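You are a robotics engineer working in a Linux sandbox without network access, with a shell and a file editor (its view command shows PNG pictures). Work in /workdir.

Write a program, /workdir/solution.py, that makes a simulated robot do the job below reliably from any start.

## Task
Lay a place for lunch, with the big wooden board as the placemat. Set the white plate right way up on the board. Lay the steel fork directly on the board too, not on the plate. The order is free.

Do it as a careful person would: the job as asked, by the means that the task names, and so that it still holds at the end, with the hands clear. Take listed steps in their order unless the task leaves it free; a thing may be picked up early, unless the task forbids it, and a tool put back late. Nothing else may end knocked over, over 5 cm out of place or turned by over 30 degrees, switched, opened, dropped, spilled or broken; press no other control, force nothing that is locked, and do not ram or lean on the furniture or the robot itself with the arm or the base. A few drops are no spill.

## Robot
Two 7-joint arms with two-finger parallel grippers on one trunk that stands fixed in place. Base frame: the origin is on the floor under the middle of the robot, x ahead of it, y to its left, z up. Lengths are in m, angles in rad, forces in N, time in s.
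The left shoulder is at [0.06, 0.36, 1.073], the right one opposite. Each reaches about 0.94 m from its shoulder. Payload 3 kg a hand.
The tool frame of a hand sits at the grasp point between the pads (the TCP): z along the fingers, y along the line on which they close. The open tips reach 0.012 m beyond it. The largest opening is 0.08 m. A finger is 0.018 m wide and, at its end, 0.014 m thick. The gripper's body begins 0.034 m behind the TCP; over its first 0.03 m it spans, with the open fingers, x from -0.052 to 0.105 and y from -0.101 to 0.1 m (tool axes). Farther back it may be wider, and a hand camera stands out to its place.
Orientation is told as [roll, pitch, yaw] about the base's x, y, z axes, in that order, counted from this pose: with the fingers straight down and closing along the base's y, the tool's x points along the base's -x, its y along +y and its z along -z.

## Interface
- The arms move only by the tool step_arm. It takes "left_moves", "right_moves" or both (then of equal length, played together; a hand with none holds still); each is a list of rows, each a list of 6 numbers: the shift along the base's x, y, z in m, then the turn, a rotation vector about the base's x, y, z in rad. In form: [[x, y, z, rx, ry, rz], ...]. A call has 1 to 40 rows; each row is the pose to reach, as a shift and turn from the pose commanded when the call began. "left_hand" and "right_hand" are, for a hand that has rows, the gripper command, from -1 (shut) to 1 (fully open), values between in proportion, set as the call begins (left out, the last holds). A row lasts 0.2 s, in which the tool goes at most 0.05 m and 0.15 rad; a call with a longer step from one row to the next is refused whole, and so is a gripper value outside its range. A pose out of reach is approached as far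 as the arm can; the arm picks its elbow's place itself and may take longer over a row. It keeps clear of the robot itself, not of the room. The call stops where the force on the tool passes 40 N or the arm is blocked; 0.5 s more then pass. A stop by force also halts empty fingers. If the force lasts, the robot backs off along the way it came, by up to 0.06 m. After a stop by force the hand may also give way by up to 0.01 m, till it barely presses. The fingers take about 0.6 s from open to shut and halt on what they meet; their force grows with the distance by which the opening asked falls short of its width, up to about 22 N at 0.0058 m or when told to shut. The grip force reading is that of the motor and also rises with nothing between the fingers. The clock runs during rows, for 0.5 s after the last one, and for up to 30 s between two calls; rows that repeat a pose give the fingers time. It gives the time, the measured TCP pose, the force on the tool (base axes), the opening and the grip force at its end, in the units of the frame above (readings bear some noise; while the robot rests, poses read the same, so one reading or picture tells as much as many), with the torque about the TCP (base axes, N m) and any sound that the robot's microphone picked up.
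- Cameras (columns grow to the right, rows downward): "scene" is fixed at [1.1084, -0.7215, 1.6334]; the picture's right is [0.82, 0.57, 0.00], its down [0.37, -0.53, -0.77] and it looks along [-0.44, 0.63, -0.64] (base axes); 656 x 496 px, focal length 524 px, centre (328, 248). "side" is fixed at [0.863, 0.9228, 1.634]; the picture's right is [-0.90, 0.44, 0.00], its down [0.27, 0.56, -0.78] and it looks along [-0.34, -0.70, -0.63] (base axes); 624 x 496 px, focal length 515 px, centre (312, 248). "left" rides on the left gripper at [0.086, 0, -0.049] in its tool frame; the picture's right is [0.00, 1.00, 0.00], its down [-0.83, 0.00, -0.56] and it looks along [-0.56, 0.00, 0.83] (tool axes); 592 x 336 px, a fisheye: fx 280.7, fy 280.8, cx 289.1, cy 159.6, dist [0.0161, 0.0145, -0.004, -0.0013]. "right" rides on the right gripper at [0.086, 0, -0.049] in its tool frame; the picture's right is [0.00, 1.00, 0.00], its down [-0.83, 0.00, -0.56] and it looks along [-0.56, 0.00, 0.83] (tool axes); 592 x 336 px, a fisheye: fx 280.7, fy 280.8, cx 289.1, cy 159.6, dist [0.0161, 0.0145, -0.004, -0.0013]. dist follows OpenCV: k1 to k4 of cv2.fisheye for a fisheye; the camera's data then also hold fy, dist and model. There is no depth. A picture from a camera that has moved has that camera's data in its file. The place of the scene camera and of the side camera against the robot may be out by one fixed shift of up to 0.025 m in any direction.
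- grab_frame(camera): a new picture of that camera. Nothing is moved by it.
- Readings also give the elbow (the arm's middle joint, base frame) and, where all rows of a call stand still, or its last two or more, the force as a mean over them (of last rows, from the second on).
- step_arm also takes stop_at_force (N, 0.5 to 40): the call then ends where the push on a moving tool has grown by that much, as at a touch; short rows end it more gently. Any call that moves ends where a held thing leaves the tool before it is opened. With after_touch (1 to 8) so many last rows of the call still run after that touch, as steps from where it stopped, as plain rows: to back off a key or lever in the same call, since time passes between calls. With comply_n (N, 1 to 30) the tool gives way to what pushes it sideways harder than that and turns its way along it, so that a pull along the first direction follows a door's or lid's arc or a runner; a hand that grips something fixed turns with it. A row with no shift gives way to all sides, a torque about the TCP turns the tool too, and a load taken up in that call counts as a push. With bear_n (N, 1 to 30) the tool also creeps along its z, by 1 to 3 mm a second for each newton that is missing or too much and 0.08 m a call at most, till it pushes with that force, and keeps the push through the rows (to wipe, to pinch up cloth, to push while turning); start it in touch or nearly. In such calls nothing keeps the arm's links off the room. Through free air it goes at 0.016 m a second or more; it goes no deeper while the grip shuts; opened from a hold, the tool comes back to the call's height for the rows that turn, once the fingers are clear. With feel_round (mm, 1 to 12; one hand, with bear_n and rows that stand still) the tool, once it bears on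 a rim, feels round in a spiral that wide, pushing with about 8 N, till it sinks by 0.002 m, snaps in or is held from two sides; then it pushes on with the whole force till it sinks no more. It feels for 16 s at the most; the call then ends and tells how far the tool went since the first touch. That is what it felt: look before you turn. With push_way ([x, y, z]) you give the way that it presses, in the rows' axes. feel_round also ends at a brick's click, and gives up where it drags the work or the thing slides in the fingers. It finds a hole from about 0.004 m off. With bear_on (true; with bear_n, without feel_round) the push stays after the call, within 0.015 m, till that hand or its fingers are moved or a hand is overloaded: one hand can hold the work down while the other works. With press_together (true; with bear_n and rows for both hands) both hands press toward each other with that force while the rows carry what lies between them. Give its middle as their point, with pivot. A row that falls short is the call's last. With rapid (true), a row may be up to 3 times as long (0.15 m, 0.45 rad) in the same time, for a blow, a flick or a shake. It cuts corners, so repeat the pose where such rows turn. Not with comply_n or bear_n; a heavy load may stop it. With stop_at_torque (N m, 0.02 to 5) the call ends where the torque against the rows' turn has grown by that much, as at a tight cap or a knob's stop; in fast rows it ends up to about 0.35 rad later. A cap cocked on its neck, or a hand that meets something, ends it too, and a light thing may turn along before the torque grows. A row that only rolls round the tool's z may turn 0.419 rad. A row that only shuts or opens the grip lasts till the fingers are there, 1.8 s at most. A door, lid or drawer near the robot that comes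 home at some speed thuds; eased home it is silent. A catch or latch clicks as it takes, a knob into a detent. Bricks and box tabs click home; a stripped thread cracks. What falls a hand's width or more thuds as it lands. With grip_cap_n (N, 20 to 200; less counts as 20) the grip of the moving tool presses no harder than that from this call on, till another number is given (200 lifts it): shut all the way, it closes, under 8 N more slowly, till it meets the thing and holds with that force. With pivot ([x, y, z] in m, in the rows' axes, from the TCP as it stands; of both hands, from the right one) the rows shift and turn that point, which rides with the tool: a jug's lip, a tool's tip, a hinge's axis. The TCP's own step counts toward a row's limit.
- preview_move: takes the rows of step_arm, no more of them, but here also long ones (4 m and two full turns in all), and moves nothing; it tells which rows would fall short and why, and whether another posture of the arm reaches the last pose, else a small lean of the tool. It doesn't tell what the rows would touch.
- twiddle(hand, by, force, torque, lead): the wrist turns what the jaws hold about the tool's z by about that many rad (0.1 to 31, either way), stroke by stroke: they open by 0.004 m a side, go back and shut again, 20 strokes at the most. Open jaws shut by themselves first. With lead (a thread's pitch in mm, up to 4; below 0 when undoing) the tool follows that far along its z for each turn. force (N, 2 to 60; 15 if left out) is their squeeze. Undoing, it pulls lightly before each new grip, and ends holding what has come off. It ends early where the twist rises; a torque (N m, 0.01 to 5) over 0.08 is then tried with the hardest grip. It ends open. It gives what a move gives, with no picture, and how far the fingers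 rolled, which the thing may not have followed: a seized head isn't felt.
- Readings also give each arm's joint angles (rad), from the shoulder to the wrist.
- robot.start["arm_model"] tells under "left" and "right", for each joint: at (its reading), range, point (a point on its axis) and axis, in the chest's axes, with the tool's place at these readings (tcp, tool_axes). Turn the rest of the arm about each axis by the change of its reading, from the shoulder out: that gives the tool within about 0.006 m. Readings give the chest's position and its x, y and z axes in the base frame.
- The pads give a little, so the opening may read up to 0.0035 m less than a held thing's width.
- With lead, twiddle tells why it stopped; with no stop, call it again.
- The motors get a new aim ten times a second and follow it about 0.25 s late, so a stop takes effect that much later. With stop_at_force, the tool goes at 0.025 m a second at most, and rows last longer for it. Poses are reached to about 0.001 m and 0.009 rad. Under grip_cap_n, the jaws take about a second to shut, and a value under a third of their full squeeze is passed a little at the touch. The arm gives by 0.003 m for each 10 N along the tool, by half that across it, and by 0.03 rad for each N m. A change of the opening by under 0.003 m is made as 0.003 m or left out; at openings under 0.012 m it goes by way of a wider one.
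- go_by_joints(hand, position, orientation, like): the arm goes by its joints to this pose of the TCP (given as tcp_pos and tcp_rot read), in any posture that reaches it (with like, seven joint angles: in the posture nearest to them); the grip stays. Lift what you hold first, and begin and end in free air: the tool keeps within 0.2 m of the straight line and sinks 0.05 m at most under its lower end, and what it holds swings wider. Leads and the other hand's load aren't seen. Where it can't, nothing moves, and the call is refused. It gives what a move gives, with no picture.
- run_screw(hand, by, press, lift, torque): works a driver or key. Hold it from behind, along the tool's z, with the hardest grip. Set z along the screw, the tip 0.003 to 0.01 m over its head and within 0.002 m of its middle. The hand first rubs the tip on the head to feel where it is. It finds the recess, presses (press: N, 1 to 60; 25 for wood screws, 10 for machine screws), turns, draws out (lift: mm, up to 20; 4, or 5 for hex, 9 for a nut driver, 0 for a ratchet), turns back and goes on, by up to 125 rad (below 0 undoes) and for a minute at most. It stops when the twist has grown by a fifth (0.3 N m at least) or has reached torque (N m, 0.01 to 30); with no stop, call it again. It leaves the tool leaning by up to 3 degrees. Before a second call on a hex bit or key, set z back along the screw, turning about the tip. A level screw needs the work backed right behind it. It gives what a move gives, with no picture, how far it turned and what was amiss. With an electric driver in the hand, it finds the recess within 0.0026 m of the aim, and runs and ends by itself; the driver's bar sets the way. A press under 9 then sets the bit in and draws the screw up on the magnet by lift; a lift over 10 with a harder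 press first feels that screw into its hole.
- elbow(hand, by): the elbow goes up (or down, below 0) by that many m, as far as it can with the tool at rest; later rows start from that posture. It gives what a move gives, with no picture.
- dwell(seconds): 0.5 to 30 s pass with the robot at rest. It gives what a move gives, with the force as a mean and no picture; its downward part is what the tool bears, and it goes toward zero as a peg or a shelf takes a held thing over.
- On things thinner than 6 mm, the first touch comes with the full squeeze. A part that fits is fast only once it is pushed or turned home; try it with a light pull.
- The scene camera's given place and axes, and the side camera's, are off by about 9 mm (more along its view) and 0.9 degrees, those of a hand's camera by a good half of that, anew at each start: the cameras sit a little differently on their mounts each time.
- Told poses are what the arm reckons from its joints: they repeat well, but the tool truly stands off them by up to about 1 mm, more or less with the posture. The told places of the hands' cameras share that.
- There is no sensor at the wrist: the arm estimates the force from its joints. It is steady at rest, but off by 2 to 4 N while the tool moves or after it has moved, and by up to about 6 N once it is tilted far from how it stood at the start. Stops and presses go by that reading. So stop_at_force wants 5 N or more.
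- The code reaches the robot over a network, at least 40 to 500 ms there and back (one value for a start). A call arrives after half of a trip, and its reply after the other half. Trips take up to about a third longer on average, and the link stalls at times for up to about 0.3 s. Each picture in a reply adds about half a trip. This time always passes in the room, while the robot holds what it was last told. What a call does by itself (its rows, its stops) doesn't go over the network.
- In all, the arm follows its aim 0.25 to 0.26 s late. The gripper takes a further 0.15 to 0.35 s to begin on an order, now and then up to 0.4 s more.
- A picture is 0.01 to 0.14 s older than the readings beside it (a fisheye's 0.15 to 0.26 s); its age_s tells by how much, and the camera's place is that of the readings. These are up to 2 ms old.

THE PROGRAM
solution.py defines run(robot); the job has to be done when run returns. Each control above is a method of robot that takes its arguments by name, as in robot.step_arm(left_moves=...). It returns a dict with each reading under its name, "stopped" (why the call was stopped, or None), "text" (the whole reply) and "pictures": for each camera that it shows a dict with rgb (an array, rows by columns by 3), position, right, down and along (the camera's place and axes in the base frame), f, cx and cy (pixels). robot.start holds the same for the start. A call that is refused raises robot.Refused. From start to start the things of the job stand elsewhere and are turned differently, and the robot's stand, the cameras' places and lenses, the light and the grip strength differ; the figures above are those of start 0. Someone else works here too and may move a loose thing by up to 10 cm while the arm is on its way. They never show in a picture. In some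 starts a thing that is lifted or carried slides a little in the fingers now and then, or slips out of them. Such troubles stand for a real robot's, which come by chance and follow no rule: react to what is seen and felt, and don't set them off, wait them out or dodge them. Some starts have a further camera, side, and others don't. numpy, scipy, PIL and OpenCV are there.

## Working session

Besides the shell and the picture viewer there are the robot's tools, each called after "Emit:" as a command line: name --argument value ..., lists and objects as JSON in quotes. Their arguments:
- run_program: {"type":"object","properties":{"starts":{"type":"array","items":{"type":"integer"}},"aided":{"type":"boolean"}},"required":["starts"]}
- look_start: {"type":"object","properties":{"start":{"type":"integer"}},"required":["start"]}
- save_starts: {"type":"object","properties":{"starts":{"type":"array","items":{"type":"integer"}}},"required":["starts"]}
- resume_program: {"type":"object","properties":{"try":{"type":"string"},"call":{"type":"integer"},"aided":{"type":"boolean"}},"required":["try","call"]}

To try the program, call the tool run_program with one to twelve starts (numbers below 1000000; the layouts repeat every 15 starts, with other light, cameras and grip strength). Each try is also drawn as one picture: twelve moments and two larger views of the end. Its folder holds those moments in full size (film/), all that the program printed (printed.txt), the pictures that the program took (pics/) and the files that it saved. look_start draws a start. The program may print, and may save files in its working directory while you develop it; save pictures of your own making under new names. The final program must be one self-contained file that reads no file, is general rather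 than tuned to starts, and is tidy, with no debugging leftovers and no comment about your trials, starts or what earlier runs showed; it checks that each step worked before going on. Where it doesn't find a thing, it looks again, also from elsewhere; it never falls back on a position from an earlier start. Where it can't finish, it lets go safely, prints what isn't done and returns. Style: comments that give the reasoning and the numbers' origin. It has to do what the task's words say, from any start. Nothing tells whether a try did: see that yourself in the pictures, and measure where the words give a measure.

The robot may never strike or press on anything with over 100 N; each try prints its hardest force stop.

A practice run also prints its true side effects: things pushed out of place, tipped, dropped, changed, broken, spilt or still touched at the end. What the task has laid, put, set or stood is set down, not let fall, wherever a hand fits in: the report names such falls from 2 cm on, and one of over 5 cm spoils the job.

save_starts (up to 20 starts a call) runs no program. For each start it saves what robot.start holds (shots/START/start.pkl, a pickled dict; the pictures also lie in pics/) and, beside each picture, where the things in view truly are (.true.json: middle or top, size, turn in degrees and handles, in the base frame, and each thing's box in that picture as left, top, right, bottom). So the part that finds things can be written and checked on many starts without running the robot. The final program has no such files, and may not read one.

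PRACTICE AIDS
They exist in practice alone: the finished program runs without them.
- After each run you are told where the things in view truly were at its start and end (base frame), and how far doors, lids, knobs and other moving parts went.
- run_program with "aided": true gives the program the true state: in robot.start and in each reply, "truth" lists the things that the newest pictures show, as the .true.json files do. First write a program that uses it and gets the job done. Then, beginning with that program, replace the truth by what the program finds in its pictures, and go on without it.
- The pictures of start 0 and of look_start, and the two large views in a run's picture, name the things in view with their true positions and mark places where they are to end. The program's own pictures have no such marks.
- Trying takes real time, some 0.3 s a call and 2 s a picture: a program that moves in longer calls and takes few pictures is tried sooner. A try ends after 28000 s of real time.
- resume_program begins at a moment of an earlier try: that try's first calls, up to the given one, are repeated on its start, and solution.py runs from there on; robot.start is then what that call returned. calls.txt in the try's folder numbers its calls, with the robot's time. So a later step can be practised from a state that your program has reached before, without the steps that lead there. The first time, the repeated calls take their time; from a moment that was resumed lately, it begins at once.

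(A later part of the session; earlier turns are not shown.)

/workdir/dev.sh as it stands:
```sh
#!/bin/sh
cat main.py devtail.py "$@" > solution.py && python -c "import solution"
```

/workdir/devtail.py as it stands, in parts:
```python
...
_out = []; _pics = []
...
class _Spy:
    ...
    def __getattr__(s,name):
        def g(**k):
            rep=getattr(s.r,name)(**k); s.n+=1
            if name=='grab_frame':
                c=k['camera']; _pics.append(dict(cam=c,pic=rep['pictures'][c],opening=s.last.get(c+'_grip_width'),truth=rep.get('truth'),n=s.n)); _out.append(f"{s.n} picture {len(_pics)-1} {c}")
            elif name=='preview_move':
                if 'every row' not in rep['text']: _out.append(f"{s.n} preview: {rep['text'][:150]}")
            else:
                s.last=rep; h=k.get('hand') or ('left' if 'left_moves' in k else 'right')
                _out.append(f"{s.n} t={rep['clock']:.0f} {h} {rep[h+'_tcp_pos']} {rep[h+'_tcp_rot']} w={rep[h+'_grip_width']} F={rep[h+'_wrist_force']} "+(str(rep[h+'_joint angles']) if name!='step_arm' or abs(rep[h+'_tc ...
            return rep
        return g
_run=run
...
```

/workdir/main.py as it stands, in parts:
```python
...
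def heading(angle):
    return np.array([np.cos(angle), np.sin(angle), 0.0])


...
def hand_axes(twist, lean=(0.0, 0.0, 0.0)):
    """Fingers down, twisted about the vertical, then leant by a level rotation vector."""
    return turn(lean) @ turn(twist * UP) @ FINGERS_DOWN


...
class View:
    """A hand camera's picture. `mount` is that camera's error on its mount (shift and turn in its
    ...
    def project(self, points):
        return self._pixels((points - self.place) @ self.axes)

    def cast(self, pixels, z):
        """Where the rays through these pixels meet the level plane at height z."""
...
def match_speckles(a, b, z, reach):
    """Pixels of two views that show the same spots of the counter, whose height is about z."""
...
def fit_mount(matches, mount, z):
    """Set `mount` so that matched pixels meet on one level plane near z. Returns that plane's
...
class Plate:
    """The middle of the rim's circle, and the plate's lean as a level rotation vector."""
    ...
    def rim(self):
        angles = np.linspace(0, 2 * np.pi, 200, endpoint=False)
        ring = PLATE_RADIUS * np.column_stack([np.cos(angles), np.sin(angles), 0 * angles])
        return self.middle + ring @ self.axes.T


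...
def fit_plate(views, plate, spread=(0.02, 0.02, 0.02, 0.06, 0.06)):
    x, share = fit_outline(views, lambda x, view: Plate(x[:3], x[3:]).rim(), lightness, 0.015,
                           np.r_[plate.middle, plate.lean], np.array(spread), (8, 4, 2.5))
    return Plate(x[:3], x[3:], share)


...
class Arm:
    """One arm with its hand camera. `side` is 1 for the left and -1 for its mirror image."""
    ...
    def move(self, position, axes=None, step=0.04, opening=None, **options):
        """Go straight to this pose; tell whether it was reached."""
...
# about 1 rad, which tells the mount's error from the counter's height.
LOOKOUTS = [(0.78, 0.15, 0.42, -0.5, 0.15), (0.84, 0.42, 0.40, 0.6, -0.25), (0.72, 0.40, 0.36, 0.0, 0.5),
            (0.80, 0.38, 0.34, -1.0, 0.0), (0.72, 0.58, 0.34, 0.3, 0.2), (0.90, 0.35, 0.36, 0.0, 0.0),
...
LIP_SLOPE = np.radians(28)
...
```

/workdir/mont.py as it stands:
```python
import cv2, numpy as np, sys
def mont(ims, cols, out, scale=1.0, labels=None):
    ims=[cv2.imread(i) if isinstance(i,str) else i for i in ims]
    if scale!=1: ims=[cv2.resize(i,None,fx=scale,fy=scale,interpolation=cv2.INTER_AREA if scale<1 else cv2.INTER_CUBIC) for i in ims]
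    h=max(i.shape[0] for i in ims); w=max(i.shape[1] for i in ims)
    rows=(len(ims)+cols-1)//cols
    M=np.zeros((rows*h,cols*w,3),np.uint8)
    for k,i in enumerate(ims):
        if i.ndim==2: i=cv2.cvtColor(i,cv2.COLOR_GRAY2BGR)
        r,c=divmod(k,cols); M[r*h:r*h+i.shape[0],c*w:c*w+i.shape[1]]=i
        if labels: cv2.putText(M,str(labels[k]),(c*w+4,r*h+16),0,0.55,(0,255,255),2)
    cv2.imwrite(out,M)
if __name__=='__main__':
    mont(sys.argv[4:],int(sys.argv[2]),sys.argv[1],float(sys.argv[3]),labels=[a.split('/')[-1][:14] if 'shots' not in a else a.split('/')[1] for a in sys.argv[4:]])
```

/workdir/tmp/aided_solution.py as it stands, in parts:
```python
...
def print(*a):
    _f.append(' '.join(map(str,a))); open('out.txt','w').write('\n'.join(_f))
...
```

View /workdir/runs/006_start200/film.png

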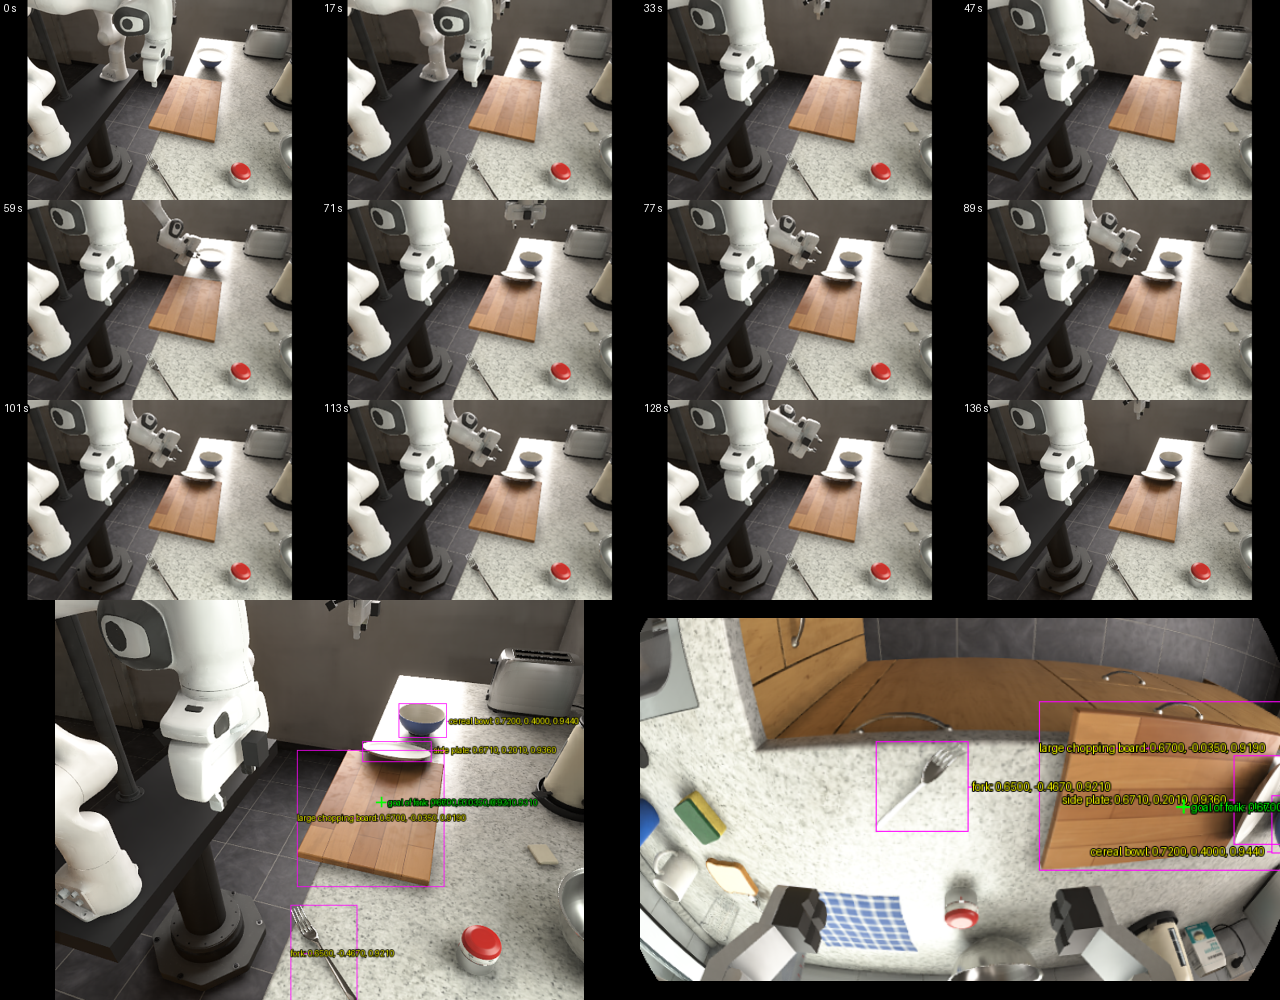

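```bash
cd /workdir && sed -n '33,38p' runs/006_start200/calls.txt | cut -c1-900; grep -h -B3 -A2 "held thing" runs/005_start107/out.txt | cut -c1-260; grep -h -B5 "LOST" runs/004_start10[25]/printed.txt | cut -c1-330; ls runs/006_start200/film; tail -12 runs/006_start200/out.txt | cut -c1-200
```

```text
33 59.5 s step_arm
34 62.0 s step_arm
35 65.5 s step_arm
36 67.2 s step_arm
37 67.7 s preview_move
38 71.2 s step_arm
  see f_shut []
t=72.9 right [0.822, -0.5062, 0.9849] [-0.003, -0.002, -1.134] F [-0.3, 1.3, -1.7] T [-0.13, -0.15, -0.15] w 0.0078 39.3 stop  
  see f_lift [('fork', [0.834, -0.53, 0.981], -65.0, 0)]
t=75.4 right [0.7453, -0.3397, 0.9812] [0.002, -0.005, -0.46] F [0.6, -0.9, 1.6] T [-0.09, -0.14, 0.08] w 0.0 30.3 stop stopped in row 6 (right hand): the held thing left the tool; the commanded pose is now the 
  see f_above [('fork', [0.788, -0.404, 0.921], -37.0, 0)]
LOST FORK
t=59.1 right [0.7907, -0.4951, 0.9247] [-0.002, -0.003, 1.15] F [-0.6, 0.3, -0.6] T [-0.08, -0.18, 0.03] w 0.0479 0.0 stop  
t=61.4 right [0.7907, -0.495, 0.9246] [-0.002, -0.003, 1.15] F [-0.5, 0.2, -0.8] T [-0.09, -0.18, 0.03] w 0.008 25.3 stop  
  see f_shut []
t=63.1 right [0.7905, -0.4949, 0.9775] [-0.003, -0.003, 1.15] F [-1.7, 0.7, -0.1] T [-0.01, -0.21, 0.1] w 0.0 18.1 stop stopped in row 5 (right hand): the held thing left the tool; the commanded pose is now the 
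  see f_lift [('fork', [0.78, -0.517, 0.921], -113.0, 0)]
LOST FORK
--
t=60.0 right [0.7648, -0.4276, 0.9242] [0.0, 0.002, -0.869] F [-0.2, 0.6, 0.8] T [0.04, -0.1, -0.04] w 0.0479 0.0 stop  
t=62.8 right [0.7648, -0.4276, 0.924] [0.0, 0.002, -0.869] F [-0.3, 0.4, 0.9] T [0.04, -0.11, -0.05] w 0.0078 34.4 stop  
  see f_shut []
t=64.9 right [0.7644, -0.4275, 0.9845] [0.0, 0.002, -0.869] F [0.6, 0.6, -0.8] T [0.03, -0.03, -0.05] w 0.0 26.9 stop stopped in row 6 (right hand): the held thing left the tool; the commanded pose is now the 
  see f_lift [('fork', [0.777, -0.433, 0.921], -52.0, 0)]
LOST FORK
00_0s.png
01_17s.png
02_33s.png
03_47s.png
04_59s.png
05_71s.png
06_77s.png
07_89s.png
08_101s.png
09_113s.png
10_128s.png
11_136s.png
70 picture 19 left
  fit_mount -> (np.float64(0.9093884516487969), 571) 6 pairs [ 0.002  -0.0055 -0.0029  0.0073  0.0018  0.0027]
  fit_plate -> Plate([0.6745 0.1851 0.9435] [-0.126 -0.017] s=0.63) 
  pick_plate -> False 
71 t=128 left [0.5451, 0.1479, 1.1307] [1.063, -0.089, -1.271] w=0.04 F=[-0.6, 2.2, 0.2] [0.164, -0.328, 0.319, 2.47, -1.41, 0.559, 0.41]
  lay_plate -> False 
73 t=131 left [0.6526, 0.2411, 1.1118] [0.002, 0.004, -1.201] w=0.08 F=[1.6, -0.1, -0.7] 
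74 picture 20 left
  spot_plate -> Plate([0.6732 0.1846 0.9492] [0. 0.] s=0.77) 
  fit_plate -> Plate([0.6722 0.1843 0.9456] [-0.087 -0.042] s=0.75) 
  plate_in_place -> False 
75 t=136 left [0.4994, 0.4201, 1.2108] [-0.005, -0.002, 0.004] w=0.08 F=[1.8, -0.6, -0.4] 
```

```bash
cd /workdir && cp main.py tmp/main_v1.py && cat main.py > solution.py && cat >> solution.py <<'E'
def run(robot):
    a=Arm(robot,'left'); print(robot.start['left_grasp_force'], robot.start['clock'])
    ax=hand_axes(-np.pi/2-0.004,(LIP_SLOPE-np.pi/2)*heading(np.pi/2-0.004))
    a.move(np.array([0.5945,0.186,1.0464]),ax,0.02); print(a.readings['text'])
    r=robot.grab_frame(camera='left'); print([t for t in r['truth'] if 'plate' in t['name']])
    print(robot.dwell(seconds=1)['text'][:600])
    robot.grab_frame(camera='scene')
E
```

```text
(no output)
```

Emit:
resume_program --try "006_start200" --call 34 --aided true

```text
start 200: the program ran to its end; ended at 69 s after 4 calls; force stops 0; side effects: plate is still touched; picture: runs/007_start200/film.png
truly, at the start (base frame, m): side plate middle [0.72, 0.4, 0.982], turned 180.0 degrees; large chopping board middle [0.67, -0.035, 0.919], turned -90.0 degrees; fork middle [0.65, -0.467, 0.921], turned 138.0 degrees; cereal bowl middle [0.72, 0.4, 0.944], turned 180.0 degrees; dial middle [0.9, -0.4, 0.958], turned to 0.0 degrees (shut 0.0, open 355.0); kitchen timer middle [0.9, -0.4, 0.927], turned -90.0 degrees
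truly, at the end (base frame, m): side plate middle [0.689, 0.189, 1.036], turned 164.0 degrees; large chopping board middle [0.67, -0.035, 0.919], turned -90.0 degrees; fork middle [0.65, -0.467, 0.921], turned 138.0 degrees; cereal bowl middle [0.72, 0.4, 0.944], turned 180.0 degrees; shallow drawer middle [0.791, 0.135, 0.775], slid to 0.0 (shut 0.0, open 0.37)
truly, parts that move: dial turns from 0 (shut) to 355 (open) degrees: 0 at the start, 0 to 0 on the way, 0 at the end; shallow drawer slides from 0 (shut) to 370 (open) mm: 0 at the start, 0 to 0 on the way, 0 at the end; toaster browning dial turns from 0 (shut) to 250 (open) degrees: 100 at the start, 100 to 100 on the way, 100 at the end; toaster cancel button slides from 0 (shut) to 2 (open) mm: -0 at the start, -0 to -0 on the way, -0 at the end; toaster lever slides from 0 (shut) to 76 (open) mm: -0 at the start, -0 to -0 on the way, -0 at the end
44.8 62.0
clock: 65.3
left_tcp_pos: [0.5942, 0.1852, 1.0473]
left_tcp_rot: [1.071, 0.0, -1.574]
left_wrist_force: [1.0, 2.0, -2.4]
left_ft_torque: [-0.51, 0.72, -0.17]
left_grip_width: 0.004
left_grasp_force: 44.6
left_joint angles: [0.185, -0.079, 0.105, 2.367, -2.239, 0.316, 0.84]
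left_elbow: [0.114, 0.3411, 1.3938]
right_tcp_pos: [0.4999, -0.4196, 1.21]
right_tcp_rot: [-0.002, -0.002, -0.004]
right_wrist_force: [2.1, 0.4, -1.6]
right_ft_torque: [0.03, 0.11, -0.04]
right_grip_width: 0.08
right_grasp_force: 0.1
right_joint angles: [-0.038, -0.368, -0.08, 2.1, -0.031, 1.408, -0.105]
right_elbow: [0.023, -0.3652, 1.3969]
left joints allow a turn about the tool's z of: [4.538, -1.222]
chest position: [-0.0, 0.0001, 1.073]
chest axes: [[1.0, 0.0, -0.0001], [0.0, 1.0, -0.0001], [0.0001, 0.0001, 1.0]]
[{'name': 'side plate', 'centre': [0.689, 0.189, 1.036], 'size': [0.2, 0.197, 0.02], 'yaw': 164.0, 'tilt': 2, 'foot_top_z': [1.021, 1.051]}]
clock: 67.8
left_tcp_pos: [0.5943, 0.1854, 1.0472]
left_tcp_rot: [1.079, 0.005, -1.576]
left_wrist_force: [1.3, 2.6, -2.9]
left_mean force: [1.3, 2.56, -2.94]
left_ft_torque: [-0.55, 0.7, -0.2]
left_grip_width: 0.004
left_grasp_force: 44.9
left_joint angles: [0.187, -0.079, 0.105, 2.368, -2.248, 0.325, 0.845]
left_elbow: [0.114, 0.3411, 1.3938]
right_tcp_pos: [0.4999, -0.4196, 1.21]
right_tcp_rot: [-0.002, -0.002, -0.004]
right_wrist_force: [2.2, 0.3, -1.5]
right_mean force: [2.12, 0.34, -1.57]
right_ft_torque: [0.04, 0.12, -0.04]
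right_grip_width: 0.08
right_grasp_force: 0.0
right_joint angle
```

```bash
cd /workdir && python - <<'E'
s=open('devtail.py').read()
s=s.replace("(rep['stopped'] or '')[:80]","f\" G={rep[h+'_grasp_force']} \"+((rep['stopped'] or '')[:60] if 'as was asked' in (rep['stopped'] or '') else (rep['stopped'] or '')[:400])")
s=s.replace("            return rep\n        return g","                if rep['stopped'] and 'as was asked' not in rep['stopped']:\n                    _out.append('STOP '+rep['text'].replace('\\n','; ')[:900]); s.grab_frame(camera=h); s.grab_frame(camera='scene')\n            return rep\n        return g")
open('devtail.py','w').write(s)
s=open('main.py').read()
s=s.replace("(0.72, 0.40, 0.36, 0.0, 0.5),","(0.72, 0.40, 0.36, 0.0, 0.3),")
open('main.py','w').write(s)
E
./dev.sh
cat > summ.py <<'E'
import sys,glob,re
for d in sorted(glob.glob(f'runs/{sys.argv[1]}_*')):
    t=open(d+'/out.txt').read()
    ev=re.findall(r'^  ((?:pick|place|draw)_\w+) -> (\S+)',t,re.M)
    print(d[-9:],' '.join(f"{a}={b}" for a,b in ev),'| pics',t.count(' picture '),'previews',t.count('preview:'),'REACH',t.count('REACH'),'STOP',t.count('\nSTOP'),'TB' if 'Traceback' in t else '')
E
```

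```text
(no output)
```

Emit:
run_program --starts '[201,202,203,204,205,206]'

```text
start 201: the program ran to its end; ended at 89 s after 66 calls; force stops 0; side effects: none; picture: runs/008_start201/film.png
truly, at the start (base frame, m): side plate middle [0.77, 0.35, 0.982], turned 180.0 degrees; large chopping board middle [0.72, -0.085, 0.919], turned -90.0 degrees; fork middle [0.829, -0.563, 0.921], turned 0.0 degrees; cereal bowl middle [0.77, 0.35, 0.944], turned 180.0 degrees
truly, at the end (base frame, m): side plate middle [0.77, 0.35, 0.982], turned 180.0 degrees; large chopping board middle [0.72, -0.085, 0.919], turned -90.0 degrees; fork middle [0.829, -0.563, 0.921], turned 0.0 degrees; cereal bowl middle [0.77, 0.35, 0.944], turned 180.0 degrees
truly, parts that move: toaster browning dial turns from 0 (shut) to 250 (open) degrees: 100 at the start, 100 to 100 on the way, 100 at the end; dial turns from 0 (shut) to 355 (open) degrees: 0 at the start, 0 to 0 on the way, 0 at the end; toaster cancel button slides from 0 (shut) to 2 (open) mm: -0 at the start, -0 to -0 on the way, -0 at the end; toaster lever slides from 0 (shut) to 76 (open) mm: -0 at the start, -0 to -0 on the way, -0 at the end; shallow drawer slides from 0 (shut) to 370 (open) mm: 0 at the start, 0 to 0 on the way, 0 at the end
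Not done: the plate could not be laid on the board.

start 202: the program ran to its end; ended at 143 s after 82 calls; force stops 0; side effects: fork was dropped, not set down; picture: runs/008_start202/film.png
truly, at the start (base frame, m): side plate middle [0.72, 0.35, 0.982], turned -180.0 degrees; large chopping board middle [0.67, -0.085, 0.919], turned -90.0 degrees; fork middle [0.751, -0.53, 0.921], turned 125.0 degrees; cereal bowl middle [0.72, 0.35, 0.944], turned -180.0 degrees
truly, at the end (base frame, m): side plate middle [0.642, -0.054, 0.938], turned 163.0 degrees; large chopping board middle [0.67, -0.085, 0.919], turned -90.0 degrees; fork middle [0.756, -0.428, 0.921], turned 24.0 degrees; cereal bowl middle [0.72, 0.35, 0.944], turned 180.0 degrees
truly, parts that move: shallow drawer slides from 0 (shut) to 370 (open) mm: 0 at the start, 0 to 0 on the way, 0 at the end; toaster browning dial turns from 0 (shut) to 250 (open) degrees: 100 at the start, 100 to 100 on the way, 100 at the end; toaster cancel button slides from 0 (shut) to 2 (open) mm: -0 at the start, -0 to -0 on the way, -0 at the end; dial turns from 0 (shut) to 355 (open) degrees: 0 at the start, 0 to 0 on the way, 0 at the end; toaster lever slides from 0 (shut) to 76 (open) mm: -0 at the start, -0 to -0 on the way, -0 at the end
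Not done: row 1 steps farther than a row can; nothing moved.

start 203: the program ran to its end; ended at 131 s after 76 calls; force stops 0; side effects: none; picture: runs/008_start203/film.png
truly, at the start (base frame, m): side plate middle [0.77, 0.4, 0.982], turned -180.0 degrees; large chopping board middle [0.72, -0.035, 0.919], turned -90.0 degrees; fork middle [0.84, -0.374, 0.921], turned -125.0 degrees; dial middle [0.95, -0.4, 0.958], turned to 0.0 degrees (shut 0.0, open 355.0)
truly, at the end (base frame, m): side plate middle [0.692, -0.002, 0.938], turned 163.0 degrees; large chopping board middle [0.72, -0.035, 0.919], turned -90.0 degrees; fork middle [0.722, -0.185, 0.939], turned 0.0 degrees; cereal bowl middle [0.77, 0.4, 0.944], turned -180.0 degrees
truly, parts that move: dial turns from 0 (shut) to 355 (open) degrees: 0 at the start, 0 to 0 on the way, 0 at the end; shallow drawer slides from 0 (shut) to 370 (open) mm: 0 at the start, 0 to 0 on the way, 0 at the end; toaster lever slides from 0 (shut) to 76 (open) mm: -0 at the start, -0 to -0 on the way, -0 at the end; toaster browning dial turns from 0 (shut) to 250 (open) degrees: 100 at the start, 100 to 100 on the way, 100 at the end; toaster cancel button slides from 0 (shut) to 2 (open) mm: -0 at the start, -0 to -0 on the way, -0 at the end
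Done: the plate and the fork lie on the board.

start 204: the program ran to its end; ended at 126 s after 67 calls; force stops 0; side effects: none; picture: runs/008_start204/film.png
truly, at the start (base frame, m): side plate middle [0.82, 0.35, 0.982], turned 180.0 degrees; large chopping board middle [0.77, -0.085, 0.919], turned -90.0 degrees; fork middle [0.781, -0.505, 0.921], turned 143.0 degrees; cereal bowl middle [0.82, 0.35, 0.944], turned 180.0 degrees
truly, at the end (base frame, m): side plate middle [0.741, -0.054, 0.938], turned 163.0 degrees; large chopping board middle [0.77, -0.085, 0.919], turned -90.0 degrees; fork middle [0.78, -0.386, 0.921], turned 40.0 degrees; cereal bowl middle [0.82, 0.35, 0.944], turned 180.0 degrees
truly, parts that move: dial turns from 0 (shut) to 355 (open) degrees: 0 at the start, 0 to 0 on the way, 0 at the end; toaster browning dial turns from 0 (shut) to 250 (open) degrees: 100 at the start, 100 to 100 on the way, 100 at the end; toaster cancel button slides from 0 (shut) to 2 (open) mm: -0 at the start, -0 to -0 on the way, -0 at the end; shallow drawer slides from 0 (shut) to 370 (open) mm: 0 at the start, 0 to 0 on the way, 0 at the end
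Not done: row 1 steps farther than a row can; nothing moved.

start 205: the program ran to its end; ended at 187 s after 129 calls; force stops 0; side effects: none; picture: runs/008_start205/film.png
truly, at the start (base frame, m): side plate middle [0.77, 0.4, 0.982], turned -180.0 degrees; large chopping board middle [0.72, -0.035, 0.919], turned -90.0 degrees; fork middle [0.776, -0.392, 0.921], turned -1.0 degrees; cereal bowl middle [0.77, 0.4, 0.944], turned -180.0 degrees
truly, at the end (base frame, m): side plate middle [0.713, -0.002, 0.938], turned 165.0 degrees; large chopping board middle [0.741, -0.032, 0.919], turned -89.0 degrees; fork middle [0.71, -0.183, 0.939], turned -1.0 degrees; cereal bowl middle [0.77, 0.4, 0.944], turned -180.0 degrees
truly, parts that move: shallow drawer slides from 0 (shut) to 370 (open) mm: 0 at the start, 0 to 0 on the way, 0 at the end; dial turns from 0 (shut) to 355 (open) degrees: 0 at the start, 0 to 0 on the way, 0 at the end; toaster browning dial turns from 0 (shut) to 250 (open) degrees: 100 at the start, 100 to 100 on the way, 100 at the end; toaster lever slides from 0 (shut) to 76 (open) mm: -0 at the start, -0 to -0 on the way, -0 at the end; toaster cancel button slides from 0 (shut) to 2 (open) mm: -0 at the start, -0 to -0 on the way, -0 at the end; kettle switch turns from 0 (shut) to 14 (open) degrees: 0 at the start, 0 to 0 on the way, 0 at the end
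Done: the plate and the fork lie on the board.

start 206: the program ran to its end; ended at 118 s after 74 calls; force stops 0; side effects: none; picture: runs/008_start206/film.png
truly, at the start (base frame, m): side plate middle [0.77, 0.4, 0.982], turned -180.0 degrees; large chopping board middle [0.72, -0.035, 0.919], turned -90.0 degrees; fork middle [0.763, -0.508, 0.921], turned -46.0 degrees; cereal bowl middle [0.77, 0.4, 0.944], turned -180.0 degrees; dial middle [0.95, -0.4, 0.958], turned to 0.0 degrees (shut 0.0, open 355.0); kitchen timer middle [0.95, -0.4, 0.927], turned -90.0 degrees
truly, at the end (base frame, m): side plate middle [0.691, -0.001, 0.938], turned 163.0 degrees; large chopping board middle [0.72, -0.035, 0.919], turned -90.0 degrees; fork middle [0.718, -0.179, 0.939], turned 1.0 degrees; cereal bowl middle [0.77, 0.4, 0.944], turned -180.0 degrees
truly, parts that move: dial turns from 0 (shut) to 355 (open) degrees: 0 at the start, 0 to 0 on the way, 0 at the end; shallow drawer slides from 0 (shut) to 370 (open) mm: 0 at the start, 0 to 0 on the way, 0 at the end; toaster browning dial turns from 0 (shut) to 250 (open) degrees: 100 at the start, 100 to 100 on the way, 100 at the end; toaster cancel button slides from 0 (shut) to 2 (open) mm: -0 at the start, -0 to -0 on the way, -0 at the end
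Done: the plate and the fork lie on the board.
```

```bash
cd /workdir && python summ.py 008; echo; grep -E "plate|STOP" runs/008_start201/out.txt | head -16 | cut -c1-160; echo; tail -22 runs/008_start202/out.txt | cut -c1-200; echo; tail -8 runs/008_start204/out.txt | cut -c1-200; echo; sed -n '/pick_plate/,$p' runs/008_start205/out.txt | cut -c1-130 | grep -v picture | head -100
```

```text
_start201 pick_plate=False pick_plate=False pick_plate=False pick_plate=False pick_plate=False pick_plate=False | pics 19 previews 0 REACH 0 STOP 0 
_start202 pick_plate=True place_plate=True pick_fork=None pick_fork=-0.027 | pics 17 previews 0 REACH 4 STOP 0 
_start203 pick_plate=True place_plate=True pick_fork=-0.008 place_fork=True | pics 16 previews 1 REACH 0 STOP 0 
_start204 pick_plate=True place_plate=True pick_fork=-0.027 | pics 14 previews 3 REACH 3 STOP 0 
_start205 pick_plate=True place_plate=False pick_plate=False pick_plate=False pick_plate=False pick_plate=False pick_plate=False pick_fork=-0.027 place_fork=True | pics 31 previews 0 REACH 0 STOP 0 
_start206 pick_plate=True place_plate=True pick_fork=-0.027 place_fork=True | pics 16 previews 0 REACH 0 STOP 0 

  spot_plate -> Plate([0.7751 0.3461 0.9774] [0. 0.] s=0.59) 
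  spot_plate -> Plate([ 0.7196 -0.4349  0.9974] [0. 0.] s=0.09) 
  spot_plate -> Plate([0.7757 0.3433 0.9814] [0. 0.] s=0.72) 
  fit_plate -> Plate([0.773  0.3483 0.9879] [-0.004 -0.005] s=0.97) 
  fit_plate -> Plate([0.7746 0.3508 0.9921] [0.012 0.003] s=0.70) 
  pick_plate -> False 
  lay_plate -> False 
  spot_plate -> Plate([0.7761 0.3425 0.9774] [0. 0.] s=0.72) 
  fit_plate -> Plate([0.773  0.3495 0.9855] [-0.005 -0.004] s=0.97) 
  fit_plate -> Plate([0.7748 0.3525 0.9915] [0.025 0.015] s=0.59) 
  pick_plate -> False 
  lay_plate -> False 
  spot_plate -> Plate([0.7768 0.3423 0.9774] [0. 0.] s=0.71) 
  fit_plate -> Plate([0.773  0.3498 0.9856] [-0.004 -0.004] s=0.97) 
  fit_plate -> Plate([0.7747 0.3526 0.9914] [0.026 0.014] s=0.61) 
  pick_plate -> False 

  spot_timer -> array(193, 3) 
66 t=117 right [0.8011, -0.6044, 1.021] [0.0, -0.004, -0.726] w=0.0356 F=[1.0, -0.1, 0.6]  G=0.1 
67 t=119 right [0.8008, -0.6019, 1.0179] [0.002, -0.001, -0.974] w=0.0356 F=[1.5, 0.7, 0.6]  G=0.0 
68 t=120 right [0.8014, -0.6025, 0.9575] [0.002, 0.001, -0.972] w=0.0356 F=[2.3, 0.5, 0.1]  G=0.1 
69 picture 15 right
  fit_fork -> Fork([ 0.7884 -0.5854  0.9079] 2.184 s=0.72) 
70 t=122 right [0.8036, -0.6071, 0.9379] [0.0, -0.001, -0.974] w=0.0356 F=[1.9, 0.4, 1.1]  G=0.0 
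71 t=124 right [0.8036, -0.6072, 0.9221] [0.0, 0.001, -0.974] w=0.0356 F=[1.3, 0.7, 0.7]  G=0.0 stopped in row 8 (right hand): the force on the tool changed
  touch_down -> True due 0.9199 at 0.9221
72 t=125 right [0.8037, -0.6073, 0.9241] [0.002, -0.001, -0.974] w=0.0356 F=[2.5, 1.4, -0.5]  G=0.0 
73 picture 16 right
  fit_fork -> Fork([ 0.7901 -0.5878  0.9079] 2.169 s=0.65) 
74 t=128 right [0.8037, -0.6072, 0.9242] [-0.005, -0.002, -0.967] w=0.0084 F=[2.3, 0.4, 0.4]  G=21.1 
  pick_fork -> -0.027 
  plate_in_place -> True 
75 t=130 right [0.8032, -0.6074, 0.9887] [-0.005, -0.002, -0.967] w=0.0084 F=[1.1, 0.5, -0.8]  G=20.9 
76 t=134 right [0.737, -0.4479, 0.99] [-0.002, 0.0, -2.801] w=0.0084 F=[1.4, 0.0, 0.2]  G=21.1  REACH
77 t=135 right [0.7344, -0.4426, 0.9886] [0.0, -0.001, -2.812] w=0.0084 F=[1.8, 0.1, 0.6]  G=20.9  REACH
78 t=136 right [0.7338, -0.4421, 0.9888] [0.002, 0.0, -2.812] w=0.0084 F=[1.3, -0.6, 0.8]  G=20.5  REACH
79 t=137 right [0.7337, -0.4404, 1.0035] [0.002, -0.001, -2.812] w=0.0084 F=[1.5, 0.8, 0.0]  G=20.7  REACH
80 t=142 right [0.5211, -0.4229, 1.1897] [0.004, 0.0, -0.25] w=0.0799 F=[2.3, 0.3, -0.5]  G=0.0 
81 t=143 right [0.4998, -0.4189, 1.2073] [-0.005, -0.003, -0.005] w=0.0799 F=[1.3, 0.9, -0.2]  G=0.1 

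61 t=112 right [0.8052, -0.5241, 0.924] [0.0, -0.002, -0.651] w=0.0081 F=[-0.3, 0.4, -1.1]  G=37.9 
  pick_fork -> -0.027 
  plate_in_place -> True 
62 t=115 right [0.8052, -0.524, 0.9894] [0.0, -0.004, -0.651] w=0.0081 F=[0.5, 1.1, -1.0]  G=37.9 
63 t=119 right [0.7809, -0.4054, 0.9892] [0.0, 0.002, -2.656] w=0.0081 F=[0.0, 0.6, 0.3]  G=37.7  REACH
64 t=120 right [0.7809, -0.4055, 1.0058] [-0.002, 0.0, -2.656] w=0.0081 F=[0.4, -0.7, -0.2]  G=38.4  REACH
65 t=125 right [0.5128, -0.4193, 1.1996] [-0.002, -0.002, -0.128] w=0.0801 F=[-0.3, -0.2, -0.9]  G=0.1 
66 t=126 right [0.5007, -0.4196, 1.2082] [0.0, 0.005, -0.002] w=0.0801 F=[0.4, 0.2, 0.9]  G=0.1 

  pick_plate -> True 
32 t=49 left [0.6856, 0.3748, 1.0456] [1.077, -0.005, -1.274] w=0.0044 F=[2.5, -1.4, -5.8] [-0.037, 0.101, -0.024, 2.15, -2.274, 0
33 t=52 left [0.6459, 0.1882, 1.0472] [1.086, -0.005, -1.573] w=0.0044 F=[1.6, 0.2, -4.5] [0.12, 0.056, 0.136, 2.21, -2.276, 0.298
34 t=55 left [0.6055, -0.0059, 0.9922] [1.084, 0.0, -1.574] w=0.0044 F=[0.9, -1.3, -3.1] [0.358, 0.279, 0.318, 2.105, -1.915, 0.66
35 t=56 left [0.6051, -0.0056, 0.9626] [1.084, 0.0, -1.574] w=0.0044 F=[0.6, -1.1, -4.4] [0.367, 0.335, 0.314, 2.101, -1.979, 0.69
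36 t=58 left [0.6051, -0.0061, 0.9488] [1.112, 0.005, -1.573] w=0.0044 F=[1.1, -1.3, -1.0] [0.38, 0.365, 0.312, 2.103, -2.032, 0.7
37 t=59 left [0.605, -0.0057, 0.9489] [1.11, 0.005, -1.576] w=0.0044 F=[0.9, -1.0, 0.0] [0.379, 0.365, 0.312, 2.103, -2.032, 0.735
  touch_down -> False due 0.9435 at 0.9489
38 t=61 left [0.6077, -0.0058, 0.9541] [1.08, 0.004, -1.576] w=0.0163 F=[-0.6, -2.0, -1.3] [0.368, 0.358, 0.312, 2.091, -1.991, 0.
39 t=63 left [0.6077, -0.0058, 0.9541] [1.08, 0.004, -1.576] w=0.0163 F=[-0.9, -2.5, -1.8] [0.367, 0.358, 0.312, 2.091, -1.991, 0.
40 t=65 left [0.548, -0.0048, 0.9541] [1.082, 0.005, -1.576] w=0.0163 F=[3.0, -1.3, -3.0] [0.405, 0.248, 0.349, 2.25, -1.958, 0.75
  place_plate -> False 
41 t=67 left [0.5476, -0.005, 1.1253] [1.08, 0.005, -1.576] w=0.0163 F=[2.3, -1.5, -2.4] [0.372, -0.072, 0.342, 2.229, -1.517, 0.6
  lay_plate -> False 
43 t=70 left [0.6735, 0.0503, 1.1292] [-0.002, 0.005, -1.194] w=0.0799 F=[-0.6, 0.0, 0.8]  G=0.1 
  spot_plate -> Plate([ 0.6966 -0.0111  0.9367] [0. 0.] s=0.83) 
  fit_plate -> Plate([ 0.6936 -0.0038  0.9481] [-0.013 -0.   ] s=1.00) 
45 t=73 left [0.5482, -0.048, 1.1253] [1.077, -0.014, -1.271] w=0.0799 F=[2.0, -1.3, -2.1] [0.571, 0.108, 0.337, 2.011, -1.318, 1.
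46 t=75 left [0.5661, -0.0434, 1.0762] [1.079, -0.014, -1.271] w=0.04 F=[2.2, -0.9, -1.4] [0.56, 0.192, 0.316, 2.018, -1.408, 1.00
  fit_mount -> (np.float64(0.9099588440614786), 446) 6 pairs [-0.0021 -0.0021 -0.002  -0.0025  0.0026  0.    ]
  fit_plate -> Plate([ 0.6934 -0.0038  0.9486] [-0.005 -0.003] s=0.99) 
48 t=77 left [0.5696, -0.0426, 0.9631] [1.087, 0.0, -1.267] w=0.04 F=[2.1, -1.8, -2.0] [0.592, 0.391, 0.284, 2.021, -1.58, 1.028, 
  fit_plate -> Plate([ 0.6929 -0.0029  0.9484] [-0.005 -0.003] s=0.76) 
50 t=79 left [0.5817, -0.0386, 0.9564] [1.082, -0.005, -1.274] w=0.04 F=[2.8, -1.0, -2.7] [0.579, 0.412, 0.272, 2.004, -1.602, 1.0
51 t=80 left [0.569, -0.0413, 0.9643] [1.084, -0.007, -1.267] w=0.04 F=[2.8, -1.2, -2.9] [0.59, 0.384, 0.284, 2.026, -1.578, 1.021
  pick_plate -> False 
52 t=82 left [0.5682, -0.0416, 1.1251] [1.084, -0.007, -1.267] w=0.04 F=[1.0, -2.1, -2.7] [0.557, 0.133, 0.318, 1.984, -1.339, 1.0
  lay_plate -> False 
54 t=85 left [0.6723, 0.0516, 1.1154] [0.004, 0.0, -1.204] w=0.0799 F=[-0.7, 0.7, -1.3]  G=0.1 
  spot_plate -> Plate([ 0.7055 -0.0108  0.9367] [0. 0.] s=0.84) 
  fit_plate -> Plate([ 0.7003 -0.0026  0.948 ] [-0.012 -0.002] s=1.00) 
56 t=88 left [0.5548, -0.0472, 1.1254] [1.082, -0.014, -1.273] w=0.0799 F=[2.5, -0.5, -3.1] [0.572, 0.115, 0.325, 2.002, -1.33, 1.
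57 t=89 left [0.5725, -0.0418, 1.0743] [1.082, -0.012, -1.271] w=0.04 F=[1.7, -1.4, -3.0] [0.562, 0.204, 0.304, 2.007, -1.419, 1.0
  fit_mount -> (np.float64(0.9099588440609723), 446) 6 pairs [-0.0021 -0.0021 -0.002  -0.0025  0.0026  0.    ]
  fit_plate -> Plate([ 0.7    -0.0028  0.9482] [-0.005 -0.005] s=0.99) 
59 t=91 left [0.5763, -0.041, 0.9631] [1.082, -0.005, -1.269] w=0.04 F=[2.1, -0.7, -2.4] [0.588, 0.396, 0.274, 2.011, -1.581, 1.01
  fit_plate -> Plate([ 0.6993 -0.0024  0.949 ] [-0.005 -0.005] s=0.74) 
61 t=93 left [0.5884, -0.0384, 0.9578] [1.081, -0.005, -1.269] w=0.04 F=[2.4, -2.4, -2.8] [0.579, 0.422, 0.262, 1.984, -1.597, 0.9
62 t=94 left [0.5756, -0.0403, 0.9621] [1.089, -0.005, -1.268] w=0.04 F=[1.5, -1.9, -2.0] [0.592, 0.396, 0.271, 2.014, -1.588, 1.0
  pick_plate -> False 
63 t=96 left [0.5756, -0.0401, 1.1255] [1.089, -0.003, -1.268] w=0.04 F=[0.4, -0.8, -3.6] [0.557, 0.143, 0.305, 1.972, -1.349, 1.0
  lay_plate -> False 
65 t=99 left [0.6787, 0.0527, 1.1152] [-0.002, -0.003, -1.202] w=0.0799 F=[-0.5, -1.3, -1.0]  G=0.1 
  spot_plate -> Plate([ 0.7113 -0.0109  0.9367] [0. 0.] s=0.84) 
  fit_plate -> Plate([ 0.7066 -0.0025  0.9481] [-0.012 -0.003] s=1.00) 
67 t=102 left [0.5616, -0.0467, 1.1248] [1.084, -0.012, -1.271] w=0.0799 F=[2.0, -0.6, -1.3] [0.56, 0.131, 0.33, 1.988, -1.337, 1.
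68 t=103 left [0.579, -0.0421, 1.0759] [1.077, -0.012, -1.271] w=0.04 F=[1.7, -1.4, -1.5] [0.55, 0.215, 0.309, 1.99, -1.415, 1.0, 
  fit_mount -> (np.float64(0.9099588440593306), 446) 6 pairs [-0.0021 -0.0021 -0.002  -0.0025  0.0026  0.    ]
  fit_plate -> Plate([ 0.7065 -0.0024  0.9486] [-0.007  0.001] s=0.99) 
70 t=105 left [0.5825, -0.0401, 0.9639] [1.075, -0.012, -1.269] w=0.04 F=[1.6, -1.3, -2.4] [0.576, 0.401, 0.276, 2.0, -1.585, 0.99
  fit_plate -> Plate([ 0.705  -0.0011  0.949 ] [-0.007  0.001] s=0.72) 
72 t=107 left [0.5921, -0.0382, 0.9585] [1.084, -0.004, -1.271] w=0.04 F=[1.4, -1.5, -3.3] [0.572, 0.426, 0.265, 1.977, -1.6, 0.99
73 t=108 left [0.5826, -0.0401, 0.9644] [1.075, -0.012, -1.271] w=0.04 F=[2.1, -1.5, -4.5] [0.576, 0.4, 0.274, 2.0, -1.583, 0.995,
  pick_plate -> False 
74 t=110 left [0.5826, -0.0402, 1.1257] [1.075, -0.012, -1.271] w=0.04 F=[0.8, -0.6, -2.1] [0.541, 0.154, 0.309, 1.955, -1.34, 1.0
  lay_plate -> False 
76 t=112 left [0.6844, 0.0531, 1.1148] [-0.002, -0.002, -1.204] w=0.0799 F=[1.0, -1.5, 0.0]  G=0.0 
  spot_plate -> Plate([ 0.7122 -0.0112  0.9367] [0. 0.] s=0.83) 
  fit_plate -> Plate([ 0.7078 -0.0023  0.9476] [-0.013 -0.002] s=1.00) 
78 t=116 left [0.5633, -0.047, 1.1245] [1.08, -0.016, -1.27] w=0.0799 F=[2.2, -0.8, -2.9] [0.553, 0.133, 0.333, 1.984, -1.335, 1.0
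79 t=117 left [0.5795, -0.0408, 1.0749] [1.082, -0.016, -1.27] w=0.04 F=[1.5, -1.7, -2.2] [0.545, 0.213, 0.311, 1.995, -1.426, 0.9
  fit_mount -> (np.float64(0.9099588440612671), 446) 6 pairs [-0.0021 -0.0021 -0.002  -0.0025  0.0026  0.    ]
  fit_plate -> Plate([ 0.7077 -0.0023  0.9485] [-0.003 -0.002] s=0.99) 
81 t=119 left [0.584, -0.0412, 0.9638] [1.082, 0.0, -1.276] w=0.04 F=[1.3, -0.8, -2.1] [0.572, 0.407, 0.279, 1.993, -1.59, 1.004, 
  fit_plate -> Plate([ 0.7069 -0.0015  0.9491] [-0.004 -0.002] s=0.75) 
83 t=121 left [0.5968, -0.0375, 0.957] [1.08, 0.0, -1.267] w=0.04 F=[1.1, -0.8, -0.6] [0.564, 0.436, 0.267, 1.965, -1.6, 0.995, 0.
84 t=122 left [0.5832, -0.0403, 0.9627] [1.08, 0.0, -1.276] w=0.04 F=[1.4, -1.3, -1.3] [0.574, 0.405, 0.278, 1.997, -1.592, 1.002,
  pick_plate -> False 
85 t=124 left [0.5835, -0.0404, 1.1266] [1.08, 0.0, -1.276] w=0.04 F=[2.2, -2.1, -2.2] [0.538, 0.155, 0.312, 1.951, -1.347, 1.007,
  lay_plate -> False 
87 t=126 left [0.686, 0.0535, 1.1151] [0.0, -0.004, -1.197] w=0.0799 F=[1.5, -0.7, -1.2]  G=0.1 
  spot_plate -> Plate([ 0.7192 -0.0092  0.9367] [0. 0.] s=0.84) 
  fit_plate -> Plate([ 0.7138 -0.0014  0.9479] [-0.014 -0.001] s=1.00) 
89 t=130 left [0.5684, -0.046, 1.125] [1.08, -0.014, -1.267] w=0.0799 F=[1.9, 0.2, -2.1] [0.546, 0.141, 0.333, 1.972, -1.339, 1.03
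90 t=131 left [0.5865, -0.0407, 1.0755] [1.079, -0.014, -1.276] w=0.04 F=[2.3, -1.0, -2.6] [0.536, 0.223, 0.311, 1.979, -1.429, 0.
  fit_mount -> (np.float64(0.9099588440551268), 446) 6 pairs [-0.0021 -0.0021 -0.002  -0.0025  0.0026  0.    ]
  fit_plate -> Plate([ 0.7136 -0.0014  0.9485] [-0.006 -0.003] s=0.99) 
92 t=133 left [0.5894, -0.0394, 0.9632] [1.087, -0.005, -1.274] w=0.04 F=[2.1, -0.6, -1.5] [0.567, 0.414, 0.276, 1.986, -1.6, 1.0,
  fit_plate -> Plate([ 0.7134 -0.0002  0.9493] [-0.006 -0.003] s=0.70) 
94 t=134 left [0.5899, -0.0396, 0.9635] [1.077, -0.005, -1.263] w=0.04 F=[1.8, -0.3, -1.7] [0.565, 0.417, 0.278, 1.977, -1.583, 1.
  pick_plate -> False 
95 t=136 left [0.5904, -0.0396, 1.1263] [1.077, -0.005, -1.265] w=0.04 F=[1.7, -2.8, -3.7] [0.531, 0.171, 0.314, 1.934, -1.344, 1.
  lay_plate -> False 
97 t=139 left [0.692, 0.0539, 1.1147] [0.004, -0.003, -1.196] w=0.0799 F=[-0.2, -1.0, -1.7]  G=0.2 
  spot_plate -> Plate([ 0.7173 -0.0084  0.9367] [0. 0.] s=0.85) 
  fit_plate -> Plate([ 0.7141 -0.0011  0.948 ] [-0.01  -0.001] s=1.00) 
  plate_in_place -> True 
99 t=143 left [0.5001, 0.4205, 1.2062] [-0.005, 0.002, 0.0] w=0.0799 F=[1.8, 0.4, -0.4]  G=0.0 
101 t=145 right [0.7301, -0.3905, 1.0472] [0.0, -0.004, -0.01] w=0.0799 F=[0.9, -0.6, -1.0]  G=0.0 
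  spot_fork -> Fork([ 0.7756 -0.3923  0.9057] -0.038 s=0.71) 
  fit_mount -> (np.float64(0.9094492102924815), 1309) 6 pairs [-0.0001  0.004  -0.008   0.0009 -0.0029 -0.0082]
  spot_timer -> array(182, 3) 
105 t=150 right [0.7482, -0.3921, 1.0157] [-0.004, 0.005, -0.044] w=0.0363 F=[-0.8, -1.2, -0.9]  G=0.0 
106 t=152 right [0.7493, -0.3904, 0.9555] [0.0, -0.004, -0.035] w=0.0363 F=[-0.1, -0.2, 0.5]  G=0.1 
  fit_fork -> Fork([ 0.7796 -0.3894  0.9057] -0.023 s=0.63) 
108 t=153 right [0.7522, -0.3893, 0.9358] [0.003, 0.007, -0.04] w=0.0363 F=[1.0, -0.4, 1.1]  G=0.1 
109 t=155 right [0.7523, -0.3894, 0.9223] [0.002, 0.007, -0.04] w=0.0363 F=[1.3, 0.3, 1.7]  G=0.0 stopped in row 7 (right hand): t
  touch_down -> True due 0.9177 at 0.9223
110 t=156 right [0.7523, -0.3894, 0.9245] [0.004, 0.005, -0.04] w=0.0363 F=[0.8, -0.2, 0.7]  G=0.1 
  fit_fork -> Fork([ 0.7886 -0.3896  0.9057] -0.023 s=0.57) 
```

```bash
cd /workdir && for s in 201 202 203 204 205 206; do echo $s; grep -E "fit_mount|spot_board" runs/008_start$s/out.txt | sed -n '2p;4,6p' | cut -c1-150; done; cat > t10.py <<'E'
import pickle,sys,itertools,numpy as np,cv2
import main as M
from mont import mont
np.set_printoptions(precision=4,suppress=True,linewidth=170)
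L=pickle.load(open('runs/008_start201/log.pkl','rb')); m=np.zeros(6)
V=[M.View(e['pic'],m,e['opening']) for e in L if e['cam']=='left'][:5]
for k in (3,4,5):
  for reach in(0.025,0.006):
    mt=[x for a,b in itertools.combinations(V[:k],2) for x in M.match_speckles(a,b,0.91,reach)]
    z,n=M.fit_mount(mt,m,0.91)
  print(k,z,n,m,[(V.index(a),V.index(b),len(p),np.round(np.median(np.linalg.norm((a.cast(p,z)-b.cast(q,z)),axis=1))*1000,1).item()) for a,b,p,q in mt])
  p=M.fit_plate(V[3:5],M.Plate([0.77,0.35,0.991])); print(p.middle,p.lean,p.score)
ims=[]
for v in V:
    im=np.clip(v.rgb,0,255).astype(np.uint8)[...,::-1].copy()
    for u in v.project(M.Plate([0.77,0.35,0.9915]).rim())[::3]: cv2.circle(im,tuple(u.astype(int).tolist()),1,(0,0,255),-1)
    ims.append(im)
mont(ims,3,'tmp/a.png')
E
python t10.py
```

```text
201
  fit_mount -> (np.float64(0.9012747157494908), 472) 3 pairs [ 0.0082  0.0023 -0.0039 -0.0139  0.0031  0.0013]
  fit_mount -> (np.float64(0.906419051790359), 754) 3 pairs [-0.0019  0.0028 -0.0005  0.0035 -0.0161  0.0009]
  spot_board -> Board([ 0.718  -0.0871  0.9244] 0.003 s=0.57) 
  fit_mount -> (np.float64(0.9013292612967899), 472) 3 pairs [ 0.0082  0.0024 -0.0039 -0.0138  0.0031  0.0013]
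202
  fit_mount -> (np.float64(0.9059519458164957), 537) 3 pairs [ 0.0034 -0.0022  0.0099  0.0051 -0.006  -0.0037]
  fit_mount -> (np.float64(0.9078525450070858), 835) 3 pairs [ 0.0022 -0.0022  0.0065  0.0074  0.0118  0.0062]
  spot_board -> Board([ 0.6694 -0.0842  0.9259] -0.004 s=0.85) 
  fit_mount -> (np.float64(0.909187065699475), 588) 5 pairs [ 0.0023 -0.0003  0.0076  0.0068 -0.0094  0.0003]
203
  fit_mount -> (np.float64(0.9087036351691168), 355) 3 pairs [ 0.0021 -0.0002  0.0024  0.0016 -0.0006 -0.0072]
  fit_mount -> (np.float64(0.9077457584295011), 832) 3 pairs [-0.0023 -0.0019  0.003   0.0051  0.0015  0.0045]
  spot_board -> Board([ 0.7191 -0.0344  0.9257] -0.001 s=0.92) 
  fit_mount -> (np.float64(0.9112169777965183), 462) 6 pairs [ 0.0014  0.0015  0.0005  0.0031 -0.0029 -0.0044]
204
  fit_mount -> (np.float64(0.9074581221499829), 405) 3 pairs [ 0.0015  0.0005 -0.002  -0.0003 -0.0005 -0.0067]
  fit_mount -> (np.float64(0.9084369051804241), 725) 3 pairs [ 0.0049 -0.0003  0.0013  0.0014 -0.0062  0.0032]
  spot_board -> Board([ 0.7695 -0.0866  0.9264] -0.001 s=0.94) 
  fit_mount -> (np.float64(0.9089403301143445), 558) 6 pairs [ 0.0011  0.001  -0.0027  0.0008 -0.003  -0.0041]
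205
  fit_mount -> (np.float64(0.9116033347737178), 382) 3 pairs [-0.0026 -0.0005 -0.0034 -0.0014  0.0026  0.0007]
  fit_mount -> (np.float64(0.9056632987610254), 861) 3 pairs [-0.0019  0.0039 -0.0059  0.0032 -0.0049 -0.0028]
  spot_board -> Board([ 0.7224 -0.0358  0.9237] -0.003 s=0.75) 
  fit_mount -> (np.float64(0.9099585677248047), 446) 6 pairs [-0.0021 -0.0021 -0.002  -0.0025  0.0026  0.    ]
206
  fit_mount -> (np.float64(0.9066835370616673), 395) 3 pairs [ 0.0059 -0.     -0.0096  0.0041  0.0063  0.0045]
  fit_mount -> (np.float64(0.9117501216876025), 794) 3 pairs [ 0.0096 -0.0018 -0.0008 -0.0006  0.0017 -0.0045]
  spot_board -> Board([ 0.7181 -0.0327  0.9298] 0.005 s=0.82) 
  fit_mount -> (np.float64(0.9103644662455378), 479) 5 pairs [ 0.0049  0.0021 -0.0121  0.0065  0.0008  0.0106]
3 0.9013681608237669 414 [ 0.0081  0.002  -0.0036 -0.014   0.0037  0.0004] [(0, 1, 219, 0.4), (0, 2, 143, 0.7), (1, 2, 56, 0.8)]
[0.7747 0.3509 0.9919] [0.0148 0.0035] 0.6535211267605634
4 0.9107189598001735 501 [ 0.006   0.0082 -0.0106 -0.0082 -0.0099  0.0142] [(0, 1, 239, 0.5), (0, 2, 142, 1.5), (0, 3, 188, 2.4), (1, 2, 109, 1.9), (1, 3, 140, 2.1), (2, 3, 107, 3.4)]
[0.7675 0.346  0.9928] [-0.0279 -0.0031] 0.6871508379888268
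5 0.9106745871546198 497 [ 0.006   0.0081 -0.0105 -0.0083 -0.0098  0.014 ] [(0, 1, 239, 0.5), (0, 2, 141, 1.5), (0, 3, 187, 2.3), (0, 4, 14, 5.9), (1, 2, 108, 1.8), (1, 3, 140, 2.1), (1, 4, 11, 5.9), (2, 3, 107, 3.3), (2, 4, 11, 6.1)]
[0.7676 0.346  0.9927] [-0.0283 -0.0044] 0.6703910614525139
```

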